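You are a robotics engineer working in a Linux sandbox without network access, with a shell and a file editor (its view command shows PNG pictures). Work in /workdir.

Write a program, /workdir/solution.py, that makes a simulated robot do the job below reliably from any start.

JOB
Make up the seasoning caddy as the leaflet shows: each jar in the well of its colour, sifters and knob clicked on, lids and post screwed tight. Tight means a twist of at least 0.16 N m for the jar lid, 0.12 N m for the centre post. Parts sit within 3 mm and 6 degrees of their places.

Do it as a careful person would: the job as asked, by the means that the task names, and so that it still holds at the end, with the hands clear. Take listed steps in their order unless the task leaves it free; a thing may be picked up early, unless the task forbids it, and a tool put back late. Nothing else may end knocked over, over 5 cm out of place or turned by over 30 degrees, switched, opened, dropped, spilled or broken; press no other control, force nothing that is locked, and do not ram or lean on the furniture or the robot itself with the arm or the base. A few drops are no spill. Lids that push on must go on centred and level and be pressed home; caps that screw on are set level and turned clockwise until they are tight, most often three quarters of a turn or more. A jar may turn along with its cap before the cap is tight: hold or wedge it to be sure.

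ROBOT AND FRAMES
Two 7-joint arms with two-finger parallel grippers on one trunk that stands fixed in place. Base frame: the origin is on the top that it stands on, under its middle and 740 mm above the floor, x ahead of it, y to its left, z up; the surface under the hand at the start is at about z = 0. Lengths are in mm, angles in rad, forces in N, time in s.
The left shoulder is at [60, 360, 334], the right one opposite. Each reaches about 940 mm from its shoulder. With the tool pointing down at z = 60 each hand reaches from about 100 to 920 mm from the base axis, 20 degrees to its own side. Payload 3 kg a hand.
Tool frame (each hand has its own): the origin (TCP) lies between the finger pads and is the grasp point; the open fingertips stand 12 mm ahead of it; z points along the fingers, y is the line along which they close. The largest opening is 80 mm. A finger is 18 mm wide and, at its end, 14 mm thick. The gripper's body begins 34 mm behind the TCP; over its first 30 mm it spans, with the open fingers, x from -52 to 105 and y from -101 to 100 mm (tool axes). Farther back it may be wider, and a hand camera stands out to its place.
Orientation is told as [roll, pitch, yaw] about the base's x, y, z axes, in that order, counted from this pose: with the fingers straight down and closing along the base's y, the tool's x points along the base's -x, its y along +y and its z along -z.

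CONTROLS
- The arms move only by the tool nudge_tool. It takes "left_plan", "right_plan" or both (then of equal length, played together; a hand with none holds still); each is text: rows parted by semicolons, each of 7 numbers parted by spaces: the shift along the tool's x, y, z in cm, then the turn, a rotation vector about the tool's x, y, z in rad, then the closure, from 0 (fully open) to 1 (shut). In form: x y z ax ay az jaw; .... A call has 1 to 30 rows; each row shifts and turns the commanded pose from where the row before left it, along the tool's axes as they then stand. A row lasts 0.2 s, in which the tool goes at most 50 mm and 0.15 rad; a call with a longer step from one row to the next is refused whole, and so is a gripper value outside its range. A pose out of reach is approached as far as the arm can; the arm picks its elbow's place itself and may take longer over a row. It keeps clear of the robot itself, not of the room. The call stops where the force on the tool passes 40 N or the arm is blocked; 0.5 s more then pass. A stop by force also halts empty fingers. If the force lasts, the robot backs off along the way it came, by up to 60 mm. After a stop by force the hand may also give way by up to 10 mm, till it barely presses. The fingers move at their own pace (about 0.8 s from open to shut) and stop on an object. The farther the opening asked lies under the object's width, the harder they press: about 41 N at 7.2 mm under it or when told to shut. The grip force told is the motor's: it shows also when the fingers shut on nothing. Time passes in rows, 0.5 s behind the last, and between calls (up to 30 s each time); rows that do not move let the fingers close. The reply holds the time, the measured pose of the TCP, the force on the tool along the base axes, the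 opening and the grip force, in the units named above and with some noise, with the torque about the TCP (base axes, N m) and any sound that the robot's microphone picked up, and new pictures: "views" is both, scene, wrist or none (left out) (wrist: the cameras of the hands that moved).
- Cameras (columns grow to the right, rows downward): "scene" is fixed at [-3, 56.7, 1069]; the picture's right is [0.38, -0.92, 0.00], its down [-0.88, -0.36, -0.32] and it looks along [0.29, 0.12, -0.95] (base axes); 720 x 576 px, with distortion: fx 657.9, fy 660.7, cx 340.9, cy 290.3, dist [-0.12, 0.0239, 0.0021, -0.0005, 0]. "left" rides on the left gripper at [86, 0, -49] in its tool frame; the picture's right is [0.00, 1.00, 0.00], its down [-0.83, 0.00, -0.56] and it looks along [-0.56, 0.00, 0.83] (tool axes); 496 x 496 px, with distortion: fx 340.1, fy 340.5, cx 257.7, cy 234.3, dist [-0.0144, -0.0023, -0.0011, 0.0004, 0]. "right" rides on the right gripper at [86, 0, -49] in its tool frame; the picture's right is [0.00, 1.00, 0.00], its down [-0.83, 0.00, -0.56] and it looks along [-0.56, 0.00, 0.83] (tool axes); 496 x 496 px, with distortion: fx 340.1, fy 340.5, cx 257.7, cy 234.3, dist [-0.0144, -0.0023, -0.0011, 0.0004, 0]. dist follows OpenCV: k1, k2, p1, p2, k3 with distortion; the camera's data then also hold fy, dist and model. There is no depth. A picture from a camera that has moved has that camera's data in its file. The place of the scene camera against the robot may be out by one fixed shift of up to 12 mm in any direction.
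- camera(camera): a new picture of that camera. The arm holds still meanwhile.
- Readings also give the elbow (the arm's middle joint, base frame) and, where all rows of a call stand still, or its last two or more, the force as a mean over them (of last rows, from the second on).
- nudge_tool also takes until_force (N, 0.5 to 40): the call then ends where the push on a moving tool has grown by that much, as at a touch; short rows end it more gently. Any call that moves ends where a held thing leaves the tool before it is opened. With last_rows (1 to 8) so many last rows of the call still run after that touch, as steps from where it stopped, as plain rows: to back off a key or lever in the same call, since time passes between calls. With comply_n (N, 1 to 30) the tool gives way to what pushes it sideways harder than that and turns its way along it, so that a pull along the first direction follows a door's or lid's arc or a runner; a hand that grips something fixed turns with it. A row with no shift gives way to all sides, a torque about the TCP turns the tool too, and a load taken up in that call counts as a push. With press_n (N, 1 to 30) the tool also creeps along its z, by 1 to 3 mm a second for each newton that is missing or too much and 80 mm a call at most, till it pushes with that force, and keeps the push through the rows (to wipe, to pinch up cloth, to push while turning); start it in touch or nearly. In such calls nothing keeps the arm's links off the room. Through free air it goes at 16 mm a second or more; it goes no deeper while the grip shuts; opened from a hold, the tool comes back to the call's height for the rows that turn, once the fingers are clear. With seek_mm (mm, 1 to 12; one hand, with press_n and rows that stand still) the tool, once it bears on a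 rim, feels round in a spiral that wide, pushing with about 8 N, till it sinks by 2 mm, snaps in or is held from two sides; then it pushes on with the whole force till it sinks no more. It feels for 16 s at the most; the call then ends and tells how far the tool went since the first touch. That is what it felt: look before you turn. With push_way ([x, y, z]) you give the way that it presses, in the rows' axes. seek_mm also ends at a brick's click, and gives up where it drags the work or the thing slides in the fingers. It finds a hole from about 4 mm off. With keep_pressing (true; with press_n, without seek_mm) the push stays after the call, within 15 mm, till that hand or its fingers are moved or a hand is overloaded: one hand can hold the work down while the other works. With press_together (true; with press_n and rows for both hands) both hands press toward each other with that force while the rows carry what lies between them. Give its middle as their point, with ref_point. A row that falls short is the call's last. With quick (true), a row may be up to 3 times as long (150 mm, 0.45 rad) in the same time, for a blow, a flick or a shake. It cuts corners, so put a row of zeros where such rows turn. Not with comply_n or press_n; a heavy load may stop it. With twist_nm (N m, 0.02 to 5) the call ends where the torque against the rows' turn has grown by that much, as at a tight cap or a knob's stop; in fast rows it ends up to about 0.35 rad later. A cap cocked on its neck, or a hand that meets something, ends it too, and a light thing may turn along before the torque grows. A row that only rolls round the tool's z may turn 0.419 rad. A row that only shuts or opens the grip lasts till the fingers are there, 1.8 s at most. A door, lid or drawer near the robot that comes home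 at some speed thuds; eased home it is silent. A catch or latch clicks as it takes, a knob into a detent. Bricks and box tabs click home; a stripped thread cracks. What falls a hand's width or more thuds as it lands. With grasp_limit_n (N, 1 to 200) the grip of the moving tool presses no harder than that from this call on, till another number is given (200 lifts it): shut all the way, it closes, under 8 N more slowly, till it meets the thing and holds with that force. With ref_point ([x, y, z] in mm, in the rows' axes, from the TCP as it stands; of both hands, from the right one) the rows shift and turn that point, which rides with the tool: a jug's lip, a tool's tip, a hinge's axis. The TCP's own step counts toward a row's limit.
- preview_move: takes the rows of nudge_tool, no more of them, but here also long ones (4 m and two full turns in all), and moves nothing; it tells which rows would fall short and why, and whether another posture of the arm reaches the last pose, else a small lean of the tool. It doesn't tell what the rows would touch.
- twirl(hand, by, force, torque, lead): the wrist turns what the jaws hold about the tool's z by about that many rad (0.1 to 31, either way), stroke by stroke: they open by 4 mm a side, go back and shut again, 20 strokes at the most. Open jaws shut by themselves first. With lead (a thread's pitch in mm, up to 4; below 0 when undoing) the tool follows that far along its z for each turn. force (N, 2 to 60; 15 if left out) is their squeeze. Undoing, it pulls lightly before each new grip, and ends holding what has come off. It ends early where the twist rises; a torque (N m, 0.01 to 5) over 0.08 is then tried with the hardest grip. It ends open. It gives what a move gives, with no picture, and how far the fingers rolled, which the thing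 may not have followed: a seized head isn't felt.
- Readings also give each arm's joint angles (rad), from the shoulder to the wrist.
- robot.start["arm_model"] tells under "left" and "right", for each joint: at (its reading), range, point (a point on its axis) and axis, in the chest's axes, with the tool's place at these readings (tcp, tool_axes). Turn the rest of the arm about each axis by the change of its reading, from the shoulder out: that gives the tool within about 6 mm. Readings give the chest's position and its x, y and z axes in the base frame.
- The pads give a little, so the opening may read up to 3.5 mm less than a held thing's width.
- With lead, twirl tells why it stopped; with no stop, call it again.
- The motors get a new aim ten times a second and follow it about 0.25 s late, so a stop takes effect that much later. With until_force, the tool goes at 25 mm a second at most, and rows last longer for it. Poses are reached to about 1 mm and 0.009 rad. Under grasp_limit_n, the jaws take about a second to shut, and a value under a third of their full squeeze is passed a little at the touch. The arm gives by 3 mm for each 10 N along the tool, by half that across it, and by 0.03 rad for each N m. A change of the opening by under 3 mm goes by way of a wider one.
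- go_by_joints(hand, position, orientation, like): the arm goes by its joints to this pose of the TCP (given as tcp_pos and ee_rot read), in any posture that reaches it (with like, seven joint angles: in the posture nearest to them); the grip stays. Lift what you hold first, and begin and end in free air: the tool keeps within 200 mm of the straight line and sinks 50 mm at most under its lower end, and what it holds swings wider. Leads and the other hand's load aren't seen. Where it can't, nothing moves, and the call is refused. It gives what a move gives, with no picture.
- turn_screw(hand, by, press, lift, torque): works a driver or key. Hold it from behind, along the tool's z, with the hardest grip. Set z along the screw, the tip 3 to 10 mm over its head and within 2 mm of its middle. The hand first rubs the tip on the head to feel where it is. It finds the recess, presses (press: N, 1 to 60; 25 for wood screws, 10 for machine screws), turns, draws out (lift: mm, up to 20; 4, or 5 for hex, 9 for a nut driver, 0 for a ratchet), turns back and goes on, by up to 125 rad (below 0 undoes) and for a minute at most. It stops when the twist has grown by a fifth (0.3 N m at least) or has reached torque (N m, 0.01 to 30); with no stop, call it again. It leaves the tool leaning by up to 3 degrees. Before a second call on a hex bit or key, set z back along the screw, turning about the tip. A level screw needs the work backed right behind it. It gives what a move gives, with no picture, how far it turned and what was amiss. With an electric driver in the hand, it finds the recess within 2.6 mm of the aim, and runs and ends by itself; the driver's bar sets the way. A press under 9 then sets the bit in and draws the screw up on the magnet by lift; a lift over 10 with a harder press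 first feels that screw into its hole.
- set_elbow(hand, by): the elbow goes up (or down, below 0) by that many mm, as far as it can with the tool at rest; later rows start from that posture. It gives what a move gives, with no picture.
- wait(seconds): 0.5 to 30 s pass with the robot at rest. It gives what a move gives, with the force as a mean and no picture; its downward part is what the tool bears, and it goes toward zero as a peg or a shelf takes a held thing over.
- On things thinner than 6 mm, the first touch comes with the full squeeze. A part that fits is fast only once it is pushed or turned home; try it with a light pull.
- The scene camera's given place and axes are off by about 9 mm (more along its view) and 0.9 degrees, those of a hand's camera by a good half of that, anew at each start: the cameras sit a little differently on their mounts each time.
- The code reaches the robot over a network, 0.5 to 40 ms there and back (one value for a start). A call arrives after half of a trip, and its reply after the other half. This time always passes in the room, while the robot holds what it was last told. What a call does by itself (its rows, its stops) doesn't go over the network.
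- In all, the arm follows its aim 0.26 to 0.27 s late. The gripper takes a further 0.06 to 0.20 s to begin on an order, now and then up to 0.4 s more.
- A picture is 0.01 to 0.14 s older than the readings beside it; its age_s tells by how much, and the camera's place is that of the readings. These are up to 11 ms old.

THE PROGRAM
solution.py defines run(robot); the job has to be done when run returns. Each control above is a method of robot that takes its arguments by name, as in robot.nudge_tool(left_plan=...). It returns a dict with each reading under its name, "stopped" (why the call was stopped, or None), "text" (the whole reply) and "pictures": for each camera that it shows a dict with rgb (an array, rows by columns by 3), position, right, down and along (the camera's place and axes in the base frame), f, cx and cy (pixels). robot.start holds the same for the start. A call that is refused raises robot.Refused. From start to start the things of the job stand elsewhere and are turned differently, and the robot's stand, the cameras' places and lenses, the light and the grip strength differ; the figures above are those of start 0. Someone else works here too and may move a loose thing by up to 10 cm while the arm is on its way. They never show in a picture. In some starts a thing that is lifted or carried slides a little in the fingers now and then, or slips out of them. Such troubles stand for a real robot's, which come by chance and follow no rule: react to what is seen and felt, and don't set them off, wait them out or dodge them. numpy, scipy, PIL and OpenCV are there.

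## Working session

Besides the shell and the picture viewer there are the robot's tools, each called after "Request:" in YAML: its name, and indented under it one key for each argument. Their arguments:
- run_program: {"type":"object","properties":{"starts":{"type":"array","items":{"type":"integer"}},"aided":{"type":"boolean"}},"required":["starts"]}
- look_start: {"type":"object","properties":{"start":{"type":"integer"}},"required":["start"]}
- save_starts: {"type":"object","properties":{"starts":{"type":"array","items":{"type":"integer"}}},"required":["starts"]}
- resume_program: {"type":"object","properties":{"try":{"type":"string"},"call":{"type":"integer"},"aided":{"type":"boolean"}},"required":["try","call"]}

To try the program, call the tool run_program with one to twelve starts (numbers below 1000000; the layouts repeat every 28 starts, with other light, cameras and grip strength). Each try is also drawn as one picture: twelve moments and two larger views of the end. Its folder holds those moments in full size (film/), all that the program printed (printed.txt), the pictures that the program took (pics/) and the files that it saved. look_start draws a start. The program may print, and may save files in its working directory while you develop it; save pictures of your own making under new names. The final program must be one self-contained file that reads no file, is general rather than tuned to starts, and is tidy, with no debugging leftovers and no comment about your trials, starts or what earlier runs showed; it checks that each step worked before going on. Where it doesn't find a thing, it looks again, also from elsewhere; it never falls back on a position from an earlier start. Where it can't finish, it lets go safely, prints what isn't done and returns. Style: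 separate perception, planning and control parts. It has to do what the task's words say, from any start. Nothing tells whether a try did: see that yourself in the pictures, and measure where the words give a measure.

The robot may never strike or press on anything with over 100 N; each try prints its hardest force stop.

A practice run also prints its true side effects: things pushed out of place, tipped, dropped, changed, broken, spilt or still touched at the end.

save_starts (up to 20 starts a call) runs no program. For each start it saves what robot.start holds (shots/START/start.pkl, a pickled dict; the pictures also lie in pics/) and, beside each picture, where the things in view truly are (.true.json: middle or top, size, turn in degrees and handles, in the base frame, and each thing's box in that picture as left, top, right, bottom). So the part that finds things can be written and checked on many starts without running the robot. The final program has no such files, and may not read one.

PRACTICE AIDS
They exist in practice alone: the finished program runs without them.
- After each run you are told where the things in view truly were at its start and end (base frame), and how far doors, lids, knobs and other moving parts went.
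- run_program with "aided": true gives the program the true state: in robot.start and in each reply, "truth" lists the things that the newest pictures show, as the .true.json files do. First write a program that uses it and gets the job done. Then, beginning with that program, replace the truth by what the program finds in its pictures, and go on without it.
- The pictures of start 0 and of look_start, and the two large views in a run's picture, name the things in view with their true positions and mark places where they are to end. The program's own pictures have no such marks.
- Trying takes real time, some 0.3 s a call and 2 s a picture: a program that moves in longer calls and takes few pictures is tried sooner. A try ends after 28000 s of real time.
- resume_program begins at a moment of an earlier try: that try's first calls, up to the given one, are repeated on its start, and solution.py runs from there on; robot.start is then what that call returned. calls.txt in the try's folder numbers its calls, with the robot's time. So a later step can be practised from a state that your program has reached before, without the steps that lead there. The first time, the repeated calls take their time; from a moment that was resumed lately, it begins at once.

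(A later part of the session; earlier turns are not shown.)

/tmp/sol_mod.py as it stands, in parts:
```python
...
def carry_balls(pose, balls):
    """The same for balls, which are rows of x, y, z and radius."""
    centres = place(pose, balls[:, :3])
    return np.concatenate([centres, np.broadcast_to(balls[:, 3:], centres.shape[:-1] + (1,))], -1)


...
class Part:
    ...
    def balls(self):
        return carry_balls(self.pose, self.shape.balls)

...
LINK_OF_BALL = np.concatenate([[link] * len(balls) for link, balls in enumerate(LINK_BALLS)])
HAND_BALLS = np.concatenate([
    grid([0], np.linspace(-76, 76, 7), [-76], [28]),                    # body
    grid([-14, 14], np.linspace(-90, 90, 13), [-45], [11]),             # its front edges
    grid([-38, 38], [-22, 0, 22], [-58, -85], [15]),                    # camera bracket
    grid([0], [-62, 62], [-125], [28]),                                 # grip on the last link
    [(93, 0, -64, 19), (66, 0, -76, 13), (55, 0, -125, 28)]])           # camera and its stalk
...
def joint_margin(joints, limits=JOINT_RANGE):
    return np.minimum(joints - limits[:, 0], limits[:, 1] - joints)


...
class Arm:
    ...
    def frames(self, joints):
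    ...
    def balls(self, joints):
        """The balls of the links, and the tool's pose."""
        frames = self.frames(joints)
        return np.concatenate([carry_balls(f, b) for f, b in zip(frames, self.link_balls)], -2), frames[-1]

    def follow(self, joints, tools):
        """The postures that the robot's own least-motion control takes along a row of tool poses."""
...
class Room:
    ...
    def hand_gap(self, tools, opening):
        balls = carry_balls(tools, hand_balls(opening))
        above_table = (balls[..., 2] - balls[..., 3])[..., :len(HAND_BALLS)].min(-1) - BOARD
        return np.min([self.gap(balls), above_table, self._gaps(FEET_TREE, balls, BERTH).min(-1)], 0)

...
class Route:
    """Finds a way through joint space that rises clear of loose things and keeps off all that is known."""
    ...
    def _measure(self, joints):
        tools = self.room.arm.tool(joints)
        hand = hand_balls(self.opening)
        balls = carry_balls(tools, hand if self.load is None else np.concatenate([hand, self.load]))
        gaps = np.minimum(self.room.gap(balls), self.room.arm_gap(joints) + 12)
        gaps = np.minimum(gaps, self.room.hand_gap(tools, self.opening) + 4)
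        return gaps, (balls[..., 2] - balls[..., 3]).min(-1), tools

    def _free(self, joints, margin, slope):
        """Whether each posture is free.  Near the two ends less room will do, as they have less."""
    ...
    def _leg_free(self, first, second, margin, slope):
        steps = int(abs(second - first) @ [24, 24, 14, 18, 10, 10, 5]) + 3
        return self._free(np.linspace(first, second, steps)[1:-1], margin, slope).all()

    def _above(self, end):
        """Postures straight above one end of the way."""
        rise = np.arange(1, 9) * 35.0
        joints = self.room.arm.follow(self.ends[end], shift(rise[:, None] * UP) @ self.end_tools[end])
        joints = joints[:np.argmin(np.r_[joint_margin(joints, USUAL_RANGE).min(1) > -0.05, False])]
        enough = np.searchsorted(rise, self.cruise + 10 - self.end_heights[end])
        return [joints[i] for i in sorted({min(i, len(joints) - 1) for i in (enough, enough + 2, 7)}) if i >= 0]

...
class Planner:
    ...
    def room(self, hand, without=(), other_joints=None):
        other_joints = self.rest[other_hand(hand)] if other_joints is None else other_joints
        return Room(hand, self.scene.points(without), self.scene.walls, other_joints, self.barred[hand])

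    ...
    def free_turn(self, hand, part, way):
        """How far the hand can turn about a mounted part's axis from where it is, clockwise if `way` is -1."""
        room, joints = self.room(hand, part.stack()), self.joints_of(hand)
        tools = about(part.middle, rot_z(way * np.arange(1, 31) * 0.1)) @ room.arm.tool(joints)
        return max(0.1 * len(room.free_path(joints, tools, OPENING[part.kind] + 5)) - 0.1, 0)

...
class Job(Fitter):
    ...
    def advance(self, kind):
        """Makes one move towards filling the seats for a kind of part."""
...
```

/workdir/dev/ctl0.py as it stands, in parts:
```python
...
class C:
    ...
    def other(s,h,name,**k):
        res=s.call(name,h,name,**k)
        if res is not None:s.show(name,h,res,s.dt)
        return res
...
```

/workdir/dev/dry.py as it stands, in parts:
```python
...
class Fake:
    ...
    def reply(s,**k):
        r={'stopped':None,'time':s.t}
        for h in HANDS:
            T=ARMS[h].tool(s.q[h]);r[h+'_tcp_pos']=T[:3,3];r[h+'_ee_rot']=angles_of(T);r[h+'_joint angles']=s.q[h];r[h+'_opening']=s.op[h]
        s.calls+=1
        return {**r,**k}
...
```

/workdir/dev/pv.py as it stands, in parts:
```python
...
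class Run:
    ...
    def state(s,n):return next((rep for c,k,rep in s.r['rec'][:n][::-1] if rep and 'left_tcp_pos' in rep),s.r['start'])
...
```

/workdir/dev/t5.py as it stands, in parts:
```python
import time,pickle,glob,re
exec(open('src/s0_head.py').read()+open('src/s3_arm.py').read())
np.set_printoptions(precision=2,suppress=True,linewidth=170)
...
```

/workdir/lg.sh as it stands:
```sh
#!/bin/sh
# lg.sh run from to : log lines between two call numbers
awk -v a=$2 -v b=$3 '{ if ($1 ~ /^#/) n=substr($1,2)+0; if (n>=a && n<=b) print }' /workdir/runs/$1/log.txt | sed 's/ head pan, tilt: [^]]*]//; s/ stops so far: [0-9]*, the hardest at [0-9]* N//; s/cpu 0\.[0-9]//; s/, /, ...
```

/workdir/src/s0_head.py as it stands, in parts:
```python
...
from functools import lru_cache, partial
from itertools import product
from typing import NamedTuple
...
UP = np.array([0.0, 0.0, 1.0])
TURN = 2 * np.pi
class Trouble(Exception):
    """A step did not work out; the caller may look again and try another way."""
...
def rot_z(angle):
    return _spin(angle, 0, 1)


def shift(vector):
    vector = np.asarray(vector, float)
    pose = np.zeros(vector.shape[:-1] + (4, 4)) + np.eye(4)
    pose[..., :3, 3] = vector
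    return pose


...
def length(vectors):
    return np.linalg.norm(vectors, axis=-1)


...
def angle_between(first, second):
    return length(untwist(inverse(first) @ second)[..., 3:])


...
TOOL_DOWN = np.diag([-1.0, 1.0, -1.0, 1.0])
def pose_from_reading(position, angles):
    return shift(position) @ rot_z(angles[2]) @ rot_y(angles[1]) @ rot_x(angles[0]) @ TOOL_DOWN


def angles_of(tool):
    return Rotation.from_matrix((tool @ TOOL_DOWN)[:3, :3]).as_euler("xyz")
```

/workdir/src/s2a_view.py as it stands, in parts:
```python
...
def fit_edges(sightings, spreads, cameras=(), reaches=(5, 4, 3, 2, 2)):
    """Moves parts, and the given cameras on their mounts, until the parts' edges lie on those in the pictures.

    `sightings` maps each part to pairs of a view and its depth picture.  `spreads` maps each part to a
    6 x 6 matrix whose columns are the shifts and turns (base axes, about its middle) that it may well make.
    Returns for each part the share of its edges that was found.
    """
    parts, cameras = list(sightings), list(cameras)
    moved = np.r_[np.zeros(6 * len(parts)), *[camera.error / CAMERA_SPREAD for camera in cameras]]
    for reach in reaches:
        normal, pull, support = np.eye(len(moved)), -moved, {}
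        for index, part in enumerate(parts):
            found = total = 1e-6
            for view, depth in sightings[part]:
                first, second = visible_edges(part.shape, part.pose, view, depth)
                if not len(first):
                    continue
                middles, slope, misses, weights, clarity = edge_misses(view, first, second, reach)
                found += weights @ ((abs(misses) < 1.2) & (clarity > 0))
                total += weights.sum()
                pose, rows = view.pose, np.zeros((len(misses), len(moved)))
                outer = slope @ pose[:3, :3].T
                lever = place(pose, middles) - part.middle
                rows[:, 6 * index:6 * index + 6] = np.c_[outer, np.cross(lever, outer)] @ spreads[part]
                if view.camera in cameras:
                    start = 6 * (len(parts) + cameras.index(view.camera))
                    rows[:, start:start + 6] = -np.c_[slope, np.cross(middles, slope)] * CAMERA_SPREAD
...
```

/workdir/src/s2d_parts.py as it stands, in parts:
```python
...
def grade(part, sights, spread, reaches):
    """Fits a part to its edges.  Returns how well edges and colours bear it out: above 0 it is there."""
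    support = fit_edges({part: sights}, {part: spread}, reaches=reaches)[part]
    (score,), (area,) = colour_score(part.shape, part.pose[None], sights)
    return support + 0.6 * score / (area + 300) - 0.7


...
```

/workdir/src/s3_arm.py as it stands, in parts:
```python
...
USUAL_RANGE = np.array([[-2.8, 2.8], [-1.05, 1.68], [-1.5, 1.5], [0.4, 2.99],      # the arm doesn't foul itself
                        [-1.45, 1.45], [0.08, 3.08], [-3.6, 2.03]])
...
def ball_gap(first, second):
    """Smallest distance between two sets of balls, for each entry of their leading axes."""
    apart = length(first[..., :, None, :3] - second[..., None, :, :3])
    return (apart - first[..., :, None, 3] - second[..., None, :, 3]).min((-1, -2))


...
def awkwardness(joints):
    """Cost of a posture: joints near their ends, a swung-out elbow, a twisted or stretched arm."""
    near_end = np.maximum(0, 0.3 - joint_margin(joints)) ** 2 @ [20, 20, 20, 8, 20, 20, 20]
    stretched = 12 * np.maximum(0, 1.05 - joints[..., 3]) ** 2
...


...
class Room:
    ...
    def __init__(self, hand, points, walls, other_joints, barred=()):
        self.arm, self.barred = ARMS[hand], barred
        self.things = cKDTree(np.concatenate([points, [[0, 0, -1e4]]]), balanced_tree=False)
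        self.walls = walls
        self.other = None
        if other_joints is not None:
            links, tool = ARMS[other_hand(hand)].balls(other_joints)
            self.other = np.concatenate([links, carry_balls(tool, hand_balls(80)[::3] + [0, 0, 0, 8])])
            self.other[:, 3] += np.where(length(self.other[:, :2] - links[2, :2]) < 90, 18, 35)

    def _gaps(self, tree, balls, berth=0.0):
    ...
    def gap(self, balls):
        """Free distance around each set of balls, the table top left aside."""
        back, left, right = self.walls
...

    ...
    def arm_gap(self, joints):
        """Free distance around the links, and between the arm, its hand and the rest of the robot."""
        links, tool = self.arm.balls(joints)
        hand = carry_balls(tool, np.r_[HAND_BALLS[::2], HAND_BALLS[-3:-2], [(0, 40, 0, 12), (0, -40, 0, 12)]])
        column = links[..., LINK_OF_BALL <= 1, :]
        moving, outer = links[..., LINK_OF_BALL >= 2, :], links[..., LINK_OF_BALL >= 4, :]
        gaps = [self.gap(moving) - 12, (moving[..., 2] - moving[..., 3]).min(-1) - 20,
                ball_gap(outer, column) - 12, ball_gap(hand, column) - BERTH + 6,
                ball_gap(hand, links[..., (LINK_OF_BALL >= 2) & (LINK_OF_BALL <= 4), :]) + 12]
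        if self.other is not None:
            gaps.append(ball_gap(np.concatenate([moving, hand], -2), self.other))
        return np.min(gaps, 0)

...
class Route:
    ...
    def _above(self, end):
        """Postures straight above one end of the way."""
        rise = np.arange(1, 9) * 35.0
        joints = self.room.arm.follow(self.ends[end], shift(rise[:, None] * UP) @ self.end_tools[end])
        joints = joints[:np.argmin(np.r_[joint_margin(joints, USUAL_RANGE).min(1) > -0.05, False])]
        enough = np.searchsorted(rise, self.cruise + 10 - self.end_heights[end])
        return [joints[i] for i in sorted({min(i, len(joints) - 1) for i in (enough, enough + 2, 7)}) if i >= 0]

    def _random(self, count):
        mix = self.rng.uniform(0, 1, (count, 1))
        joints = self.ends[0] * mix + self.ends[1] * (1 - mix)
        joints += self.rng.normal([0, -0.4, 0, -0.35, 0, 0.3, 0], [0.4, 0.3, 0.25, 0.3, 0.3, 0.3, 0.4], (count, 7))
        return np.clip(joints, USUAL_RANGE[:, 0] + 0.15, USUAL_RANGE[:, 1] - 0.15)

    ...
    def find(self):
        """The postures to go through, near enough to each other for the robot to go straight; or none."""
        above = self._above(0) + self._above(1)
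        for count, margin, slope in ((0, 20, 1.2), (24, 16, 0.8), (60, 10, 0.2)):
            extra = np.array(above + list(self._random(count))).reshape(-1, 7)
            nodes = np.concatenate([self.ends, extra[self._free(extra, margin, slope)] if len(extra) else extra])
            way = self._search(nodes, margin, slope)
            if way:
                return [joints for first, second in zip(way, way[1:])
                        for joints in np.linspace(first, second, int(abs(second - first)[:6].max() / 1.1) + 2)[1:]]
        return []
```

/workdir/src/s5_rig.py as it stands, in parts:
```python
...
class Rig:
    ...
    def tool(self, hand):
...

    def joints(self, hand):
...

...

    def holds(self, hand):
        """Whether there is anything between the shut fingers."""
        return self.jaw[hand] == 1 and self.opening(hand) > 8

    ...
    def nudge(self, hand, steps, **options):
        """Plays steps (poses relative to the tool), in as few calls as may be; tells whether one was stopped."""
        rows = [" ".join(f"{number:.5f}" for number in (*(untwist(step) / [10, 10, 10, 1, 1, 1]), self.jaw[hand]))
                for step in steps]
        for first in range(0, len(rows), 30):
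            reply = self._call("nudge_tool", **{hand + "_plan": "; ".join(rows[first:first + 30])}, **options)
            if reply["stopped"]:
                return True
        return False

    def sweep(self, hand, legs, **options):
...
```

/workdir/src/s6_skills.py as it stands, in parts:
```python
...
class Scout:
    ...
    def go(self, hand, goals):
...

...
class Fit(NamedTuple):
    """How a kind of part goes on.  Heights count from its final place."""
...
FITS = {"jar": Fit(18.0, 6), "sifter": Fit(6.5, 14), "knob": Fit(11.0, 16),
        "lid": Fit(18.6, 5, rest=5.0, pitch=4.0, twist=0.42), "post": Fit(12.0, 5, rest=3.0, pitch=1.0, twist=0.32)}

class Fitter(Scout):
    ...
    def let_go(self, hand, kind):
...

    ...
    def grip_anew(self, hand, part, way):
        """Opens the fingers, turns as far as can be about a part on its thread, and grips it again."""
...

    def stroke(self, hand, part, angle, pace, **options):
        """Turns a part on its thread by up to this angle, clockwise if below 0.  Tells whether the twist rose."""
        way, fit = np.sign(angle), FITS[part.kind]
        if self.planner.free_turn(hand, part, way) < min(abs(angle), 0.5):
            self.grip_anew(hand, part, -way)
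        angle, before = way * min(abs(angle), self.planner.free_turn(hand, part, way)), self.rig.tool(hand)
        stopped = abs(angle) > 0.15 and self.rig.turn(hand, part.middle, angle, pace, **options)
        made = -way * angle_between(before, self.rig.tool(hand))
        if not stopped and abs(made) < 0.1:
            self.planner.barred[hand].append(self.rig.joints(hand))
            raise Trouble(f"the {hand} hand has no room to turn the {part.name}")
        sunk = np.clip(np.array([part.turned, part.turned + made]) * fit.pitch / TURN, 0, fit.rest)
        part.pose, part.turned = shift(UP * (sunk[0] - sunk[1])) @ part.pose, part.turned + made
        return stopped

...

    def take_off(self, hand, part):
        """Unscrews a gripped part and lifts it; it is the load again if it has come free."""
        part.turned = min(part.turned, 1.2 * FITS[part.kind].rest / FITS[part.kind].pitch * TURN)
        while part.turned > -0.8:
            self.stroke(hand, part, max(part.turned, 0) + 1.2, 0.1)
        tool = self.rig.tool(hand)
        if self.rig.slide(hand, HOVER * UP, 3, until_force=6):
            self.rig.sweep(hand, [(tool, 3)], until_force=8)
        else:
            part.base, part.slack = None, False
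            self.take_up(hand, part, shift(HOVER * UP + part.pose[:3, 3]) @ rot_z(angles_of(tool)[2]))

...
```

```bash
cd /workdir; ./lg.sh 022_start1 455 468 260 | cut -c1-250; ./lg.sh 022_start1 738 752 260| grep -v STROKE | cut -c1-250; grep -h -B1 "STROKE lid True" runs/022_start*/log.txt | sed 's/.*T=/T=/' | cut -c1-150
```

```text
  #455 947.8 go_by l  p=[411.6,510.0,145.8] e=[0,0.0,-0.59] F=[0.3,0.2,0.3] T=[0,-0.04,-0.03] op=46.0 
  #456 camera left 
HELD lid grade -0.28 change [-0.1 -0.   0.   0.1 -0.3 -0. ] given err [0.2 0.3 0.1] tilt 1:0 seen err [0.3 0.2 0.1] tilt 0:0
CONFIRM sifter True grades [0.54] moved [ 1.2 -1.3  0. ] at [412.8 509.  103.3] err [-0.2 -0.   0.3] tilt 0:0
  #457 949.0 go_by l  p=[413.2,508.9,130.7] e=[0,0.0,-0.59] F=[-0.8,-0.4,0] T=[-0.03,-0.01,0] op=46.0 
  #458 952.5 nudge19 l {'until_force': 5} p=[412.6,509.0,109.2] e=[0,0.0,-0.58] F=[-0.5,-0.4,0.3] T=[0.02,-0.02,-0.02] op=46.0  stopped in row 15 (left hand): force changed; the commanded pose now lies on the row's lin
LOWERED to [-0.2  0.1  0.1]
  #459 958.3 nudge25 l {'twist_nm': 0.21,'press_n': 4} p=[412.6,509.0,107.9] e=[0,0.0,-3.08] F=[-1.4,0.4,3.0] T=[0.01,0.05,0.01] op=46.0 
STROKE lid False turned 2.50
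  #460 959.4 nudge1 l  p=[412.5,508.8,106.4] e=[0,0,-3.08] F=[-0.4,0,-0.2] T=[-0.02,0.02,-0.02] op=66.1 
  #461 961.5 nudge8 l  p=[412.8,509.4,106.3] e=[0,0.0,-0.17] F=[0,0.3,-0.1] T=[0.01,0.03,-0.02] op=66.1 
  #462 962.3 go_by l  p=[412.8,509.4,107.5] e=[0,0.0,-0.17] F=[-0.7,0.1,-0.7] T=[-0.01,0,0.0] op=66.1 
  #463 964.0 nudge1 l  p=[413.2,508.9,107.4] e=[0,0,-0.17] F=[-0.4,-0.2,0.1] T=[-0.03,-0.01,0.01] op=45.9 
  #464 970.5 nudge29 l {'twist_nm': 0.21,'press_n': 4} p=[412.1,508.7,105.4] e=[0,0,-3.08] F=[-1.2,-1.0,4.1] T=[-0.13,0.07,0] op=45.9 
STROKE lid False turned 5.41
  #465 972.1 nudge1 l  p=[412.0,508.8,105.3] e=[0,0,-3.08] F=[0.3,-0.5,0.3] T=[-0.03,-0.01,-0.01] op=65.9 
  #466 974.2 nudge8 l  p=[413.3,509.2,106.2] e=[0,0,-0.17] F=[0.3,0.5,0.2] T=[0.03,-0.02,-0.01] op=65.9 
  #467 975.0 go_by l  p=[413.5,509.3,106.1] e=[0,0,-0.16] F=[-0.4,-0.9,-0.4] T=[0,0.0,-0.02] op=65.9 
  #468 975.8 go_by l  p=[413.3,509.2,106.1] e=[0,0,-0.17] F=[-0.1,-1.6,-0.6] T=[0,0.03,-0.02] op=65.9 
  #738 1590.3 nudge1 l  p=[348.2,512.2,140.0] e=[0,0.0,-0.08] F=[-1.0,-0.7,1.2] T=[0.01,-0.01,-0.01] op=21.5 
  #739 1597.0 nudge30 l {'twist_nm': 0.32,'press_n': 4} p=[348.2,512.0,139.9] e=[0,0.0,-0.54] F=[0.1,-0.7,4.3] T=[0.01,0.05,0.03] op=21.5 
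  #740 1603.9 nudge30 l {'twist_nm': 0.32,'press_n': 4} p=[348.1,511.9,139.8] e=[0,0.0,-0.98] F=[-0.4,-2.4,3.5] T=[-0.02,0.06,0.18] op=21.4 
  #741 1613.6 nudge30 l {'twist_nm': 0.32,'press_n': 4} p=[347.9,512.4,139.6] e=[0,0,-1.43] F=[-0.3,-0.2,3.7] T=[-0.06,0.08,0.43] op=21.5 
  #742 1620.3 nudge30 l {'twist_nm': 0.32,'press_n': 4} p=[348.0,512.5,139.3] e=[0,0,-1.87] F=[-0.5,-0.7,4.2] T=[0.06,-0.03,0.27] op=21.4 
  #743 1627.9 nudge30 l {'twist_nm': 0.32,'press_n': 4} p=[348.4,512.8,139.0] e=[0,0.0,-2.32] F=[0.5,0.4,3.7] T=[0,0.0,0.38] op=21.4 
  #744 1635.0 nudge30 l {'twist_nm': 0.32,'press_n': 4} p=[348.4,512.2,138.7] e=[0,0.0,-2.78] F=[-0.9,-0.9,6.5] T=[0.02,0.04,0.32] op=21.5 
  #745 1642.0 nudge30 l {'twist_nm': 0.32,'press_n': 4} p=[348.5,511.9,138.5] e=[0,0.0,3.06] F=[-0.5,-0.2,4.9] T=[0.03,0.03,0.26] op=21.4 
  #746 1643.4 nudge1 l  p=[348.6,511.8,137.5] e=[0,0,3.05] F=[1.0,-0.1,-0.7] T=[0.02,-0.01,-0.01] op=41.2 
  #747 1645.5 nudge8 l  p=[347.4,512.2,137.3] e=[0,0,-0.33] F=[-0.4,-1.0,0.1] T=[0,-0.01,-0.03] op=41.2 
  #748 1646.3 go_by l  p=[347.8,511.8,139.8] e=[0,0,-0.33] F=[0.6,-0.7,0.8] T=[0,0.02,0] op=41.2 
  #749 1647.5 nudge1 l  p=[347.8,511.9,139.8] e=[0,0,-0.33] F=[0.5,0.3,0.4] T=[-0.03,0.01,0.03] op=21.4 
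  #750 1649.3 nudge30 l {'twist_nm': 0.32,'press_n': 4} p=[348.1,511.9,139.8] e=[0,0,-0.36] F=[-0.1,-0.9,0.3] T=[0,-0.01,-0.03] op=21.3  stopped in row 4 (left hand): the torque grew by the amount asked; the commanded pose is n
  #751 1650.3 nudge1 l  p=[348.0,511.9,139.7] e=[0,0,-0.36] F=[1.1,-1.1,-0.8] T=[0.02,0,-0.03] op=35.9 
  #752 1651.8 nudge5 l  p=[347.2,512.4,194.7] e=[0,0,-0.36] F=[0.2,0,0.4] T=[-0.01,-0.03,-0.02] op=35.9 
ADVANCE knob at call 752
MOVE knob left from [196.7 963.1  18.2] to table [156. 960.   0.] cost 2.8
T=[0.02, -0.08, 0.01] op=45.7 cpu 0.1 stopped in row 19 (left hand): the torque grew by the amount asked; the commanded pose is 
STROKE lid True turned 8.00
--
T=[-0.01, -0.03, 0.1] op=45.9 cpu 0.2 stopped in row 15 (left hand): the torque grew by the amount asked; the commanded pose is 
STROKE lid True turned 7.93
--
T=[-0.02, 0.01, 0.06] op=46.5 cpu 0.2 stopped in row 14 (left hand): the torque grew by the amount asked; the commanded pose is 
STROKE lid True turned 7.92
--
T=[0.02, -0.02, 0.13] op=45.6 cpu 0.2 stopped in row 14 (left hand): the torque grew by the amount asked; the commanded pose is 
STROKE lid True turned 8.02
--
T=[0.01, -0.01, 0.04] op=46.1 cpu 0.1 stopped in row 14 (left hand): the torque grew by the amount asked; the commanded pose is 
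STROKE lid True turned 7.91
--
T=[-0.03, -0.03, 0.2] op=45.6 cpu 0.1 stopped in row 14 (right hand): the torque grew by the amount asked; the commanded pose is
STROKE lid True turned 7.91
--
T=[-0.01, 0.04, 0.21] op=45.8 cpu 0.2 stopped in row 18 (right hand): the torque grew by the amount asked; the commanded pose is
STROKE lid True turned 8.09
--
T=[-0.02, 0.01, 0.2] op=45.5 cpu 0.1 stopped in row 14 (right hand): the torque grew by the amount asked; the commanded pose is
STROKE lid True turned 7.91
--
T=[0.03, 0.06, 0.2] op=46.3 cpu 0.2 stopped in row 8 (right hand): the torque grew by the amount asked; the commanded pose is 
STROKE lid True turned 7.93
--
T=[0.02, 0.06, -0.01] op=45.3 cpu 0.2 stopped in row 9 (left hand): the arm was blocked (arm near the other arm); the commanded 
STROKE lid True turned 3.58
T=[0.01, -0.01, 0.02] op=45.3 cpu 0.2 the left upper arm leant on something, up to 9 N stopped in row 9 (right hand): the arm was blocked (forearm on 
STROKE lid True turned 3.69
--
T=[0.0, 0.03, 0.0] op=46.4 cpu 0.0 stopped in row 18 (right hand): the torque grew by the amount asked; the commanded pose is
STROKE lid True turned 7.97
```

```bash
cd /workdir; export OMP_NUM_THREADS=1 OPENBLAS_NUM_THREADS=1
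python - <<'E'
from dev.ed import sub
sub('s5_rig.py','''        """Plays steps (poses relative to the tool), in as few calls as may be; tells whether one was stopped."""''','''        """Plays steps (poses relative to the tool), in as few calls as may be; tells why, if one was stopped."""''')
sub('s5_rig.py','''            if reply["stopped"]:
                return True
        return False
''','''            if reply["stopped"]:
                return str(reply["stopped"])
        return ""
''')
sub('s5_rig.py','''    def holds(self, hand):''','''    def torque(self, hand):
        """The twist that works against a clockwise turn of the hand, seen from above."""
        return max(self.state[hand + "_torque"][2], 0.0)

    def holds(self, hand):''')
s=open('src/s6_skills.py').read()
a=s.index('    def stroke(');b=s.index('    def take_off(')
s=s[:a]+'''    def stroke(self, hand, part, angle, pace, limit=None):
        """Turns a part on its thread by up to an angle, clockwise if below 0.  Tells whether the twist met a limit."""
        way, fit, rig = np.sign(angle), FITS[part.kind], self.rig
        if self.planner.free_turn(hand, part, way) < min(abs(angle), 0.5):
            self.grip_anew(hand, part, -way)
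        angle, before = way * min(abs(angle), self.planner.free_turn(hand, part, way)), rig.tool(hand)
        options = {"twist_nm": max(limit - rig.torque(hand), 0.1), "press_n": 4} if limit else {}
        stop = rig.turn(hand, part.middle, angle, pace, **options) if abs(angle) > 0.15 else "no room"
        made = -way * angle_between(before, rig.tool(hand))
        sunk = np.clip(np.array([part.turned, part.turned + made]) * fit.pitch / TURN, 0, fit.rest)
        part.pose, part.turned = shift(UP * (sunk[0] - sunk[1])) @ part.pose, part.turned + made
        if "torque" in stop or limit and rig.torque(hand) > limit:
            return True
        if stop or abs(made) < 0.1:
            self.planner.barred[hand].append(rig.joints(hand))
            raise Trouble(f"the {hand} hand cannot turn the {part.name} on from there")
        return False

    def screw(self, hand, part):
        """Turns a gripped part clockwise, briskly at first and slowly at the end, till it is tight; then lets go."""
        fit, resisted = FITS[part.kind], False
        full = fit.rest / fit.pitch * TURN
        try:
            while part.slack and part.turned < 2 * full:
                if not resisted and part.turned < full - 1.4:
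                    resisted = self.stroke(hand, part, part.turned - full + 1, 0.1, 0.6 * fit.twist)
                elif not self.stroke(hand, part, -0.45, 0.015, fit.twist):
                    resisted = False
                elif part.turned > 0.8 * full:
                    part.slack = False
                else:
                    break
            if part.slack:
                self.take_off(hand, part)
                raise Trouble(f"the {part.name} did not sit right on its thread")
        finally:
            if not self.load:
                self.let_go(hand, part.kind)

'''+s[b:]
open('src/s6_skills.py','w').write(s)
sub('s6_skills.py','pitch=4.0, twist=0.42), "post": Fit(12.0, 5, rest=3.0, pitch=1.0, twist=0.32)}','pitch=4.0, twist=0.38), "post": Fit(12.0, 5, rest=3.0, pitch=1.0, twist=0.27)}')
sub('s3_arm.py','''            self.other[:, 3] += np.where(length(self.other[:, :2] - links[2, :2]) < 90, 18, 35)
''','''            self.other[:, 3] += 45
''')
sub('s3_arm.py','''self.gap(moving) - 12, (moving[..., 2] - moving[..., 3]).min(-1) - 20,
                ball_gap(outer, column) - 12,''','''self.gap(moving) - 20, (moving[..., 2] - moving[..., 3]).min(-1) - 20,
                ball_gap(outer, column) - 30,''')
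sub('s0_head.py','''def angles_of(tool):
    return Rotation.from_matrix((tool @ TOOL_DOWN)[:3, :3]).as_euler("xyz")
''','''def angles_of(tool):
    turn = tool @ TOOL_DOWN
    yaw = np.arctan2(turn[1, 0], turn[0, 0])
    rest = rot_z(-yaw) @ turn
    return np.array([np.arctan2(-rest[1, 2], rest[1, 1]), np.arctan2(-rest[2, 0], rest[0, 0]), yaw])
''')
E
grep -h "stopped" runs/022_start9/log.txt | sed 's/.*stopped in/stopped in/; s/row [0-9]*//' | sort | uniq -c | cut -c1-220
python - <<'E'
from dev.rec import *
r=rec('022_start9');print({x[2]['stopped'] for x in r['rec'] if x[2] and x[2]['stopped'] and ('torque' in x[2]['stopped'] or 'block' in x[2]['stopped'])}.pop())
print(sum('torque' in (x[2]['stopped'] or '') for x in r['rec'] if x[2]), [x[2]['stopped'] for x in r['rec'] if x[2] and 'block' in (x[2]['stopped'] or '')])
rng=np.random.default_rng(0)
for a in list(rng.uniform(-3,3,(5,3)))+[[.3,np.pi/2,1],[.3,-np.pi/2,1]]:
    T=pose_from_reading([0,0,0],a);print(abs(pose_from_reading([0,0,0],angles_of(T))-T).max().round(9),end=' ')
E
cat /tmp/o1.txt /tmp/o2.txt
```

```text
     12 stopped in  (left hand): force changed; the commanded pose now lies on the row's lin
      1 stopped in  (left hand): force changed; the commanded pose now lies on the row's line
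      1 stopped in  (left hand): the arm was blocked (arm near the other arm); the commanded 
      1 stopped in  (left hand): the torque grew by the amount asked; the commanded pose is n
     10 stopped in  (right hand): force changed; the commanded pose now lies on the row's li
      1 stopped in  (right hand): the arm was blocked (forearm on the other arm); the command
      4 stopped in  (right hand): the torque grew by the amount asked; the commanded pose is
      1 stopped in  (right hand): the torque grew by the amount asked; the commanded pose is 
stopped in row 18 (right hand): the torque grew by the amount asked; the commanded pose is now the measured one
6 ['stopped in row 9 (left hand): the arm was blocked (arm near the other arm); the commanded pose is now the measured one', 'stopped in row 9 (right hand): the arm was blocked (forearm on the other arm); the commanded pose is now the measured one']
0.0 0.0 0.0 0.0 0.0 0.0 0.0 == 0 cpu 96 med 0.6  red jar [ 1. -2. -5.] 90:90 | knob [-8681.   819.    15.] 0:0
== 1 cpu 81 med 0.6  knob [ 1. -0.  0.] 12:25
== 2 cpu 112 med 0.7  
== 3 cpu 86 med 0.6  post [-8874.   748.    69.] 0:0 | knob [-8693.   593.    23.] 0:0
== 4 cpu 54 med 0.5  
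== 5 cpu 87 med 0.4  
== 14 cpu 78 med 0.3  knob [-8632.   710.    23.] 0:0
== 15 cpu 107 med 0.5  red jar [ 1. -2. -8.] 0:0
== 16 cpu 60 med 0.4  
== 17 cpu 71 med 0.4  
== 18 cpu 109 med 0.5  knob [-0.  1. -1.] 16:0 | lid [ 0.  0. -0.] 9:17
== 19 cpu 89 med 0.6  knob [-8873.   133.    15.] 0:0 | lid [ 0. -0. -0.] 10:19
== 20 cpu 69 med 0.4  knob [-8893.   218.    15.] 0:0
```

```bash
cd /workdir; export OMP_NUM_THREADS=1 OPENBLAS_NUM_THREADS=1; tail -qn 8 /tmp/o1.txt /tmp/o2.txt
cp src/s2a_view.py /tmp/s2a_old.py; cp src/s2d_parts.py /tmp/s2d_old.py
python - <<'E'
from dev.ed import sub
sub('s2a_view.py','found += weights @ ((abs(misses) < 1.2) & (clarity > 0))','found += weights @ (clarity * np.exp(-(misses / 1.2) ** 2))')
sub('s2a_view.py','Returns for each part the share of its edges that was found.','Returns for each part how much of its edges was found, from 0 to 1.')
sub('s2d_parts.py','(area + 300) - 0.7','(area + 300) - 0.58')
E
(TAG=new python -m dev.bench 0 1 15 18 19 8 21 27 11 13 24 6 > /tmp/n1.txt 2>&1 &) ; sleep 3
cat > /tmp/b.py <<'E'
from dev.re import *
job=at('022_start1',125)
f0=Route.find
def find(s):
    t=time.process_time();w=f0(s);print('route',s.ends.round(2).tolist(),s.end_gaps.round(),s.end_heights.round(),len(s._above(0)),len(s._above(1)),len(w),round(time.process_time()-t,1))
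    if not w:pickle.dump(s,open('/tmp/route.pkl','wb')) if 0 else None
    return w
Route.find=find
try:job.advance('jar')
except Trouble as e:print(e)
E
python /tmp/b.py
```

```text
== 6 cpu 103 med 0.5 {'yellow jar': 1, 'green jar': 1} knob [ 0. -0. -1.] 11:0
== 7 cpu 88 med 0.4  knob [ 1. -2.  2.] 3:0 | lid [ 0.  0. -0.] 15:20
== 8 cpu 71 med 0.4  
== 9 cpu 56 med 0.4  knob [-8573.   556.    19.] 11:0
== 10 cpu 62 med 0.4  
== 11 cpu 84 med 0.5  sifter [-1.  0. -3.] 5:20
== 12 cpu 83 med 0.4  
== 13 cpu 59 med 0.5  post [-8677.   260.    77.] 0:0 | knob [-8634.   119.    23.] 17:0
== 20 cpu 69 med 0.4  knob [-8893.   218.    15.] 0:0
== 21 cpu 80 med 0.6  knob [ 1. -0.  2.] 9:18
== 22 cpu 69 med 0.5  
== 23 cpu 75 med 0.6  knob [-8731.   675.    20.] 26:0
== 24 cpu 58 med 0.5  post [-8508.   559.    69.] 0:0 | knob [-8639.   502.    23.] 0:0
== 25 cpu 81 med 0.8  green jar [ 2. -4.  0.] 0:0 | post [-8691.   630.    77.] 0:0 | knob [-8924.   592.    15.] 0:0 | lid [ 0.  0. -2.] 11:19
== 26 cpu 64 med 0.6  knob [-8816.   616.    15.] 0:0
== 27 cpu 67 med 0.5  knob [-8639.   596.    23.] 0:0
MOVE yellow jar left 5.5 1
route [[-0.7, -0.23, -0.13, 2.92, 0.24, 0.56, 0.84], [-0.93, 0.73, 0.01, 1.59, -0.13, 0.63, 0.46]] [26. 24.] [125. 111.] 3 3 2 0.1
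route [[-0.94, 0.78, 0.01, 1.53, -0.13, 0.64, 0.46], [1.86, 1.07, -1.68, 3.01, 1.17, 1.12, 1.8]] [37.  5.] [23. 33.] 3 0 0 8.3
route [[-0.94, 0.78, 0.01, 1.53, -0.13, 0.64, 0.46], [1.86, 1.07, -1.68, 3.01, 1.17, 1.12, 1.8]] [37.  5.] [23. 33.] 3 0 0 8.8
there is no way for the left arm
```

```bash
cd /workdir; export OMP_NUM_THREADS=1 OPENBLAS_NUM_THREADS=1
cat > /tmp/b.py <<'E'
from dev.re import *
job=at('022_start1',125)
f0=Route.find
class Stop(Exception):pass
def find(s):
    if s.end_gaps[1]<8:
        global RT;RT=s;raise Stop
    return f0(s)
Route.find=find
try:job.advance('jar')
except Stop:pass
s=RT;g=s.ends[1];arm=s.room.arm
print(s.end_tools[1][:3,3],s.end_tools[1][:3,2],[f[:3,3].round() for f in arm.frames(g)][3:5])
def parts(q):
    links,tool=arm.balls(q);hand=carry_balls(tool,np.r_[HAND_BALLS[::2],HAND_BALLS[-3:-2]]);col=links[LINK_OF_BALL<=1];mv=links[LINK_OF_BALL>=2];out=links[LINK_OF_BALL>=4]
    return np.array([s.room.gap(mv)-20,ball_gap(out,col)-30,ball_gap(hand,col)-30,ball_gap(hand,links[(LINK_OF_BALL>=2)&(LINK_OF_BALL<=4)])+12,s.room.hand_gap(tool,44),s.room.gap(carry_balls(tool,s.load))]).round()
print(parts(g))
up=arm.follow(g,shift(np.arange(1,9)[:,None]*35.*UP)@s.end_tools[1]);print(len(up))
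for q in up:print(q,parts(q))
rng=np.random.default_rng(0)
for sg in(.1,.2,.3):
    Q=g+rng.normal(size=(200,7))*sg;Q=Q[joint_margin(Q).min(1)>.03];ok=s._free(Q,10,.2);leg=[s._leg_free(g,q,10,.2) for q in Q[ok]];print(sg,len(Q),ok.sum(),sum(leg),np.mean(Q[ok][leg]-g,0),s._measure(Q[ok][leg])[1].max())
E
python /tmp/b.py
```

```text
MOVE yellow jar left 5.5 1
[287.7  441.99 121.94] [-0.19  0.06 -0.98] [array([ 59.,  75., 494.]), array([282., 354., 329.])]
[25.  6. 71. 24. 45.  5.]
8
[ 1.93  1.14 -1.84  3.01  1.03  1.22  1.83] [25. 11. 59. 24. 45. 32.]
[ 1.96  1.21 -1.98  2.99  0.91  1.33  1.84] [25. 23. 50. 24. 45. 45.]
[ 1.96  1.27 -2.1   2.95  0.8   1.42  1.85] [25. 41. 39. 24. 45. 45.]
[ 1.94  1.31 -2.2   2.9   0.71  1.51  1.84] [25. 59. 35. 24. 45. 45.]
[ 1.91  1.32 -2.29  2.84  0.63  1.58  1.83] [25. 68. 35. 24. 45. 45.]
[ 1.88  1.32 -2.36  2.76  0.55  1.65  1.82] [25. 78. 41. 24. 45. 45.]
[ 1.86  1.31 -2.43  2.68  0.49  1.71  1.81] [25. 88. 55. 24. 45. 45.]
[ 1.83  1.28 -2.48  2.6   0.44  1.77  1.81] [25. 99. 75. 24. 45. 45.]
0.1 100 29 22 [-0.   -0.01 -0.04 -0.05 -0.04  0.01  0.  ] 91.35388827248649
0.2 92 43 24 [-0.   -0.08 -0.22 -0.13 -0.02  0.16 -0.03] 147.68323402237144
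0.3 69 29 10 [ 0.04 -0.16 -0.3  -0.19 -0.18  0.11 -0.23] 374.7028376330038
```

```bash
cd /workdir; export OMP_NUM_THREADS=1 OPENBLAS_NUM_THREADS=1
python - <<'E'
from dev.ed import sub
sub('s3_arm.py','''        joints = joints[:np.argmin(np.r_[joint_margin(joints, USUAL_RANGE).min(1) > -0.05, False])]
''','''        joints = joints[:np.argmin(np.r_[joint_margin(joints, USUAL_RANGE).min(1) > -0.7, False])]
''')
sub('s3_arm.py','''    def _random(self, count):
        mix''','''    def _escape(self, end, margin, slope):
        """A chain of postures that leads from one end of the way into open room."""
        chain = [self.ends[end]]
        for _ in range(4):
            joints = chain[-1] + self.rng.normal(0, 0.25, (60, 7))
            joints = joints[(joint_margin(joints).min(1) > 0.05) & self._free(joints, margin, slope)]
            gaps, heights, _ = self._measure(joints)
            merit = np.minimum(gaps, 40) / 10 + np.minimum(heights, 300) / 50 - awkwardness(joints)
            chain += islice((step for step in joints[np.argsort(-merit)[:8]]
                             if self._leg_free(chain[-1], step, margin, slope)), 1)
        return chain[1:]

    def _random(self, count):
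        mix''')
sub('s3_arm.py','''            extra = np.array(above + list(self._random(count))).reshape(-1, 7)
''','''            escapes = [joints for end in (0, 1) if count for joints in self._escape(end, margin, slope)]
            extra = np.array(above + escapes + list(self._random(count))).reshape(-1, 7)
''')
sub('s3_arm.py','((0, 20, 1.2), (24, 16, 0.8), (60, 10, 0.2))','((0, 20, 1.2), (16, 16, 0.8), (48, 10, 0.2))')
sub('s0_head.py','import product','import islice, product')
E
cat > /tmp/b.py <<'E'
from dev.re import *
job=at('022_start1',125)
f0=Route.find
def find(s):
    t=time.process_time();w=f0(s);print('route',s.ends.round(2).tolist(),s.end_gaps.round(),s.end_heights.round(),len(s._above(0)),len(s._above(1)),len(w),round(time.process_time()-t,1))
    if s.end_gaps.min()<8:print(np.array(w))
    return w
Route.find=find
try:job.advance('jar');job.advance('jar')
except Trouble as e:print(e)
E
python /tmp/b.py; cat /tmp/n1.txt
```

```text
MOVE yellow jar left 5.5 1
route [[-0.7, -0.23, -0.13, 2.92, 0.24, 0.56, 0.84], [-0.93, 0.73, 0.01, 1.59, -0.13, 0.63, 0.46]] [26. 24.] [125. 111.] 3 3 2 0.1
route [[-0.94, 0.78, 0.01, 1.53, -0.13, 0.64, 0.46], [1.86, 1.07, -1.68, 3.01, 1.17, 1.12, 1.8]] [37.  5.] [23. 33.] 3 1 4 3.2
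[[-0.17  0.49 -0.8   1.68  0.29  1.15  1.01]
 [ 0.76  0.61 -1.51  2.25  0.84  1.26  1.51]
 [ 1.69  0.74 -2.22  2.81  1.38  1.37  2.  ]
 [ 1.86  1.07 -1.68  3.01  1.17  1.12  1.8 ]]
MOVE red jar left 8.8 1
route [[1.85, 1.06, -1.68, 2.98, 1.15, 1.13, 1.82], [-1.31, 0.23, -0.15, 2.35, -0.24, 0.91, -0.42]] [17. 24.] [112. 108.] 3 3 4 7.9
route [[-1.32, 0.21, -0.17, 2.42, -0.26, 0.87, -0.42], [-1.74, -0.54, 1.06, 2.98, 0.9, 1.03, 0.05]] [37.  5.] [23. 33.] 3 3 3 0.3
[[-1.47 -0.39  0.23  2.6   0.17  1.27 -0.14]
 [-1.62 -0.99  0.63  2.79  0.61  1.68  0.15]
 [-1.74 -0.54  1.06  2.98  0.9   1.03  0.05]]
```

```bash
cd /workdir; ls; wc -l src/*.py; cat /tmp/n1.txt; ps aux | grep python | head
```

```text
__pycache__
dev
dryall.sh
lg.sh
mk.sh
pics
runs
shots
solution.py
src
start0
   138 src/s0_head.py
   196 src/s1_shapes.py
   201 src/s2a_view.py
   117 src/s2b_colour.py
   112 src/s2c_table.py
   138 src/s2d_parts.py
   205 src/s2e_scene.py
   338 src/s3_arm.py
    28 src/s4a_look.py
   323 src/s4b_plan.py
   129 src/s5_rig.py
   459 src/s6_skills.py
   111 src/s7_job.py
  2495 total
== 0 cpu 73 med 0.6  red jar [ 1. -2. -5.] 90:90 | knob [-8681.   819.    15.] 0:0
agent     5516  0.0  0.0   4320  2680 ?        S    21:31   0:00 grep python
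```

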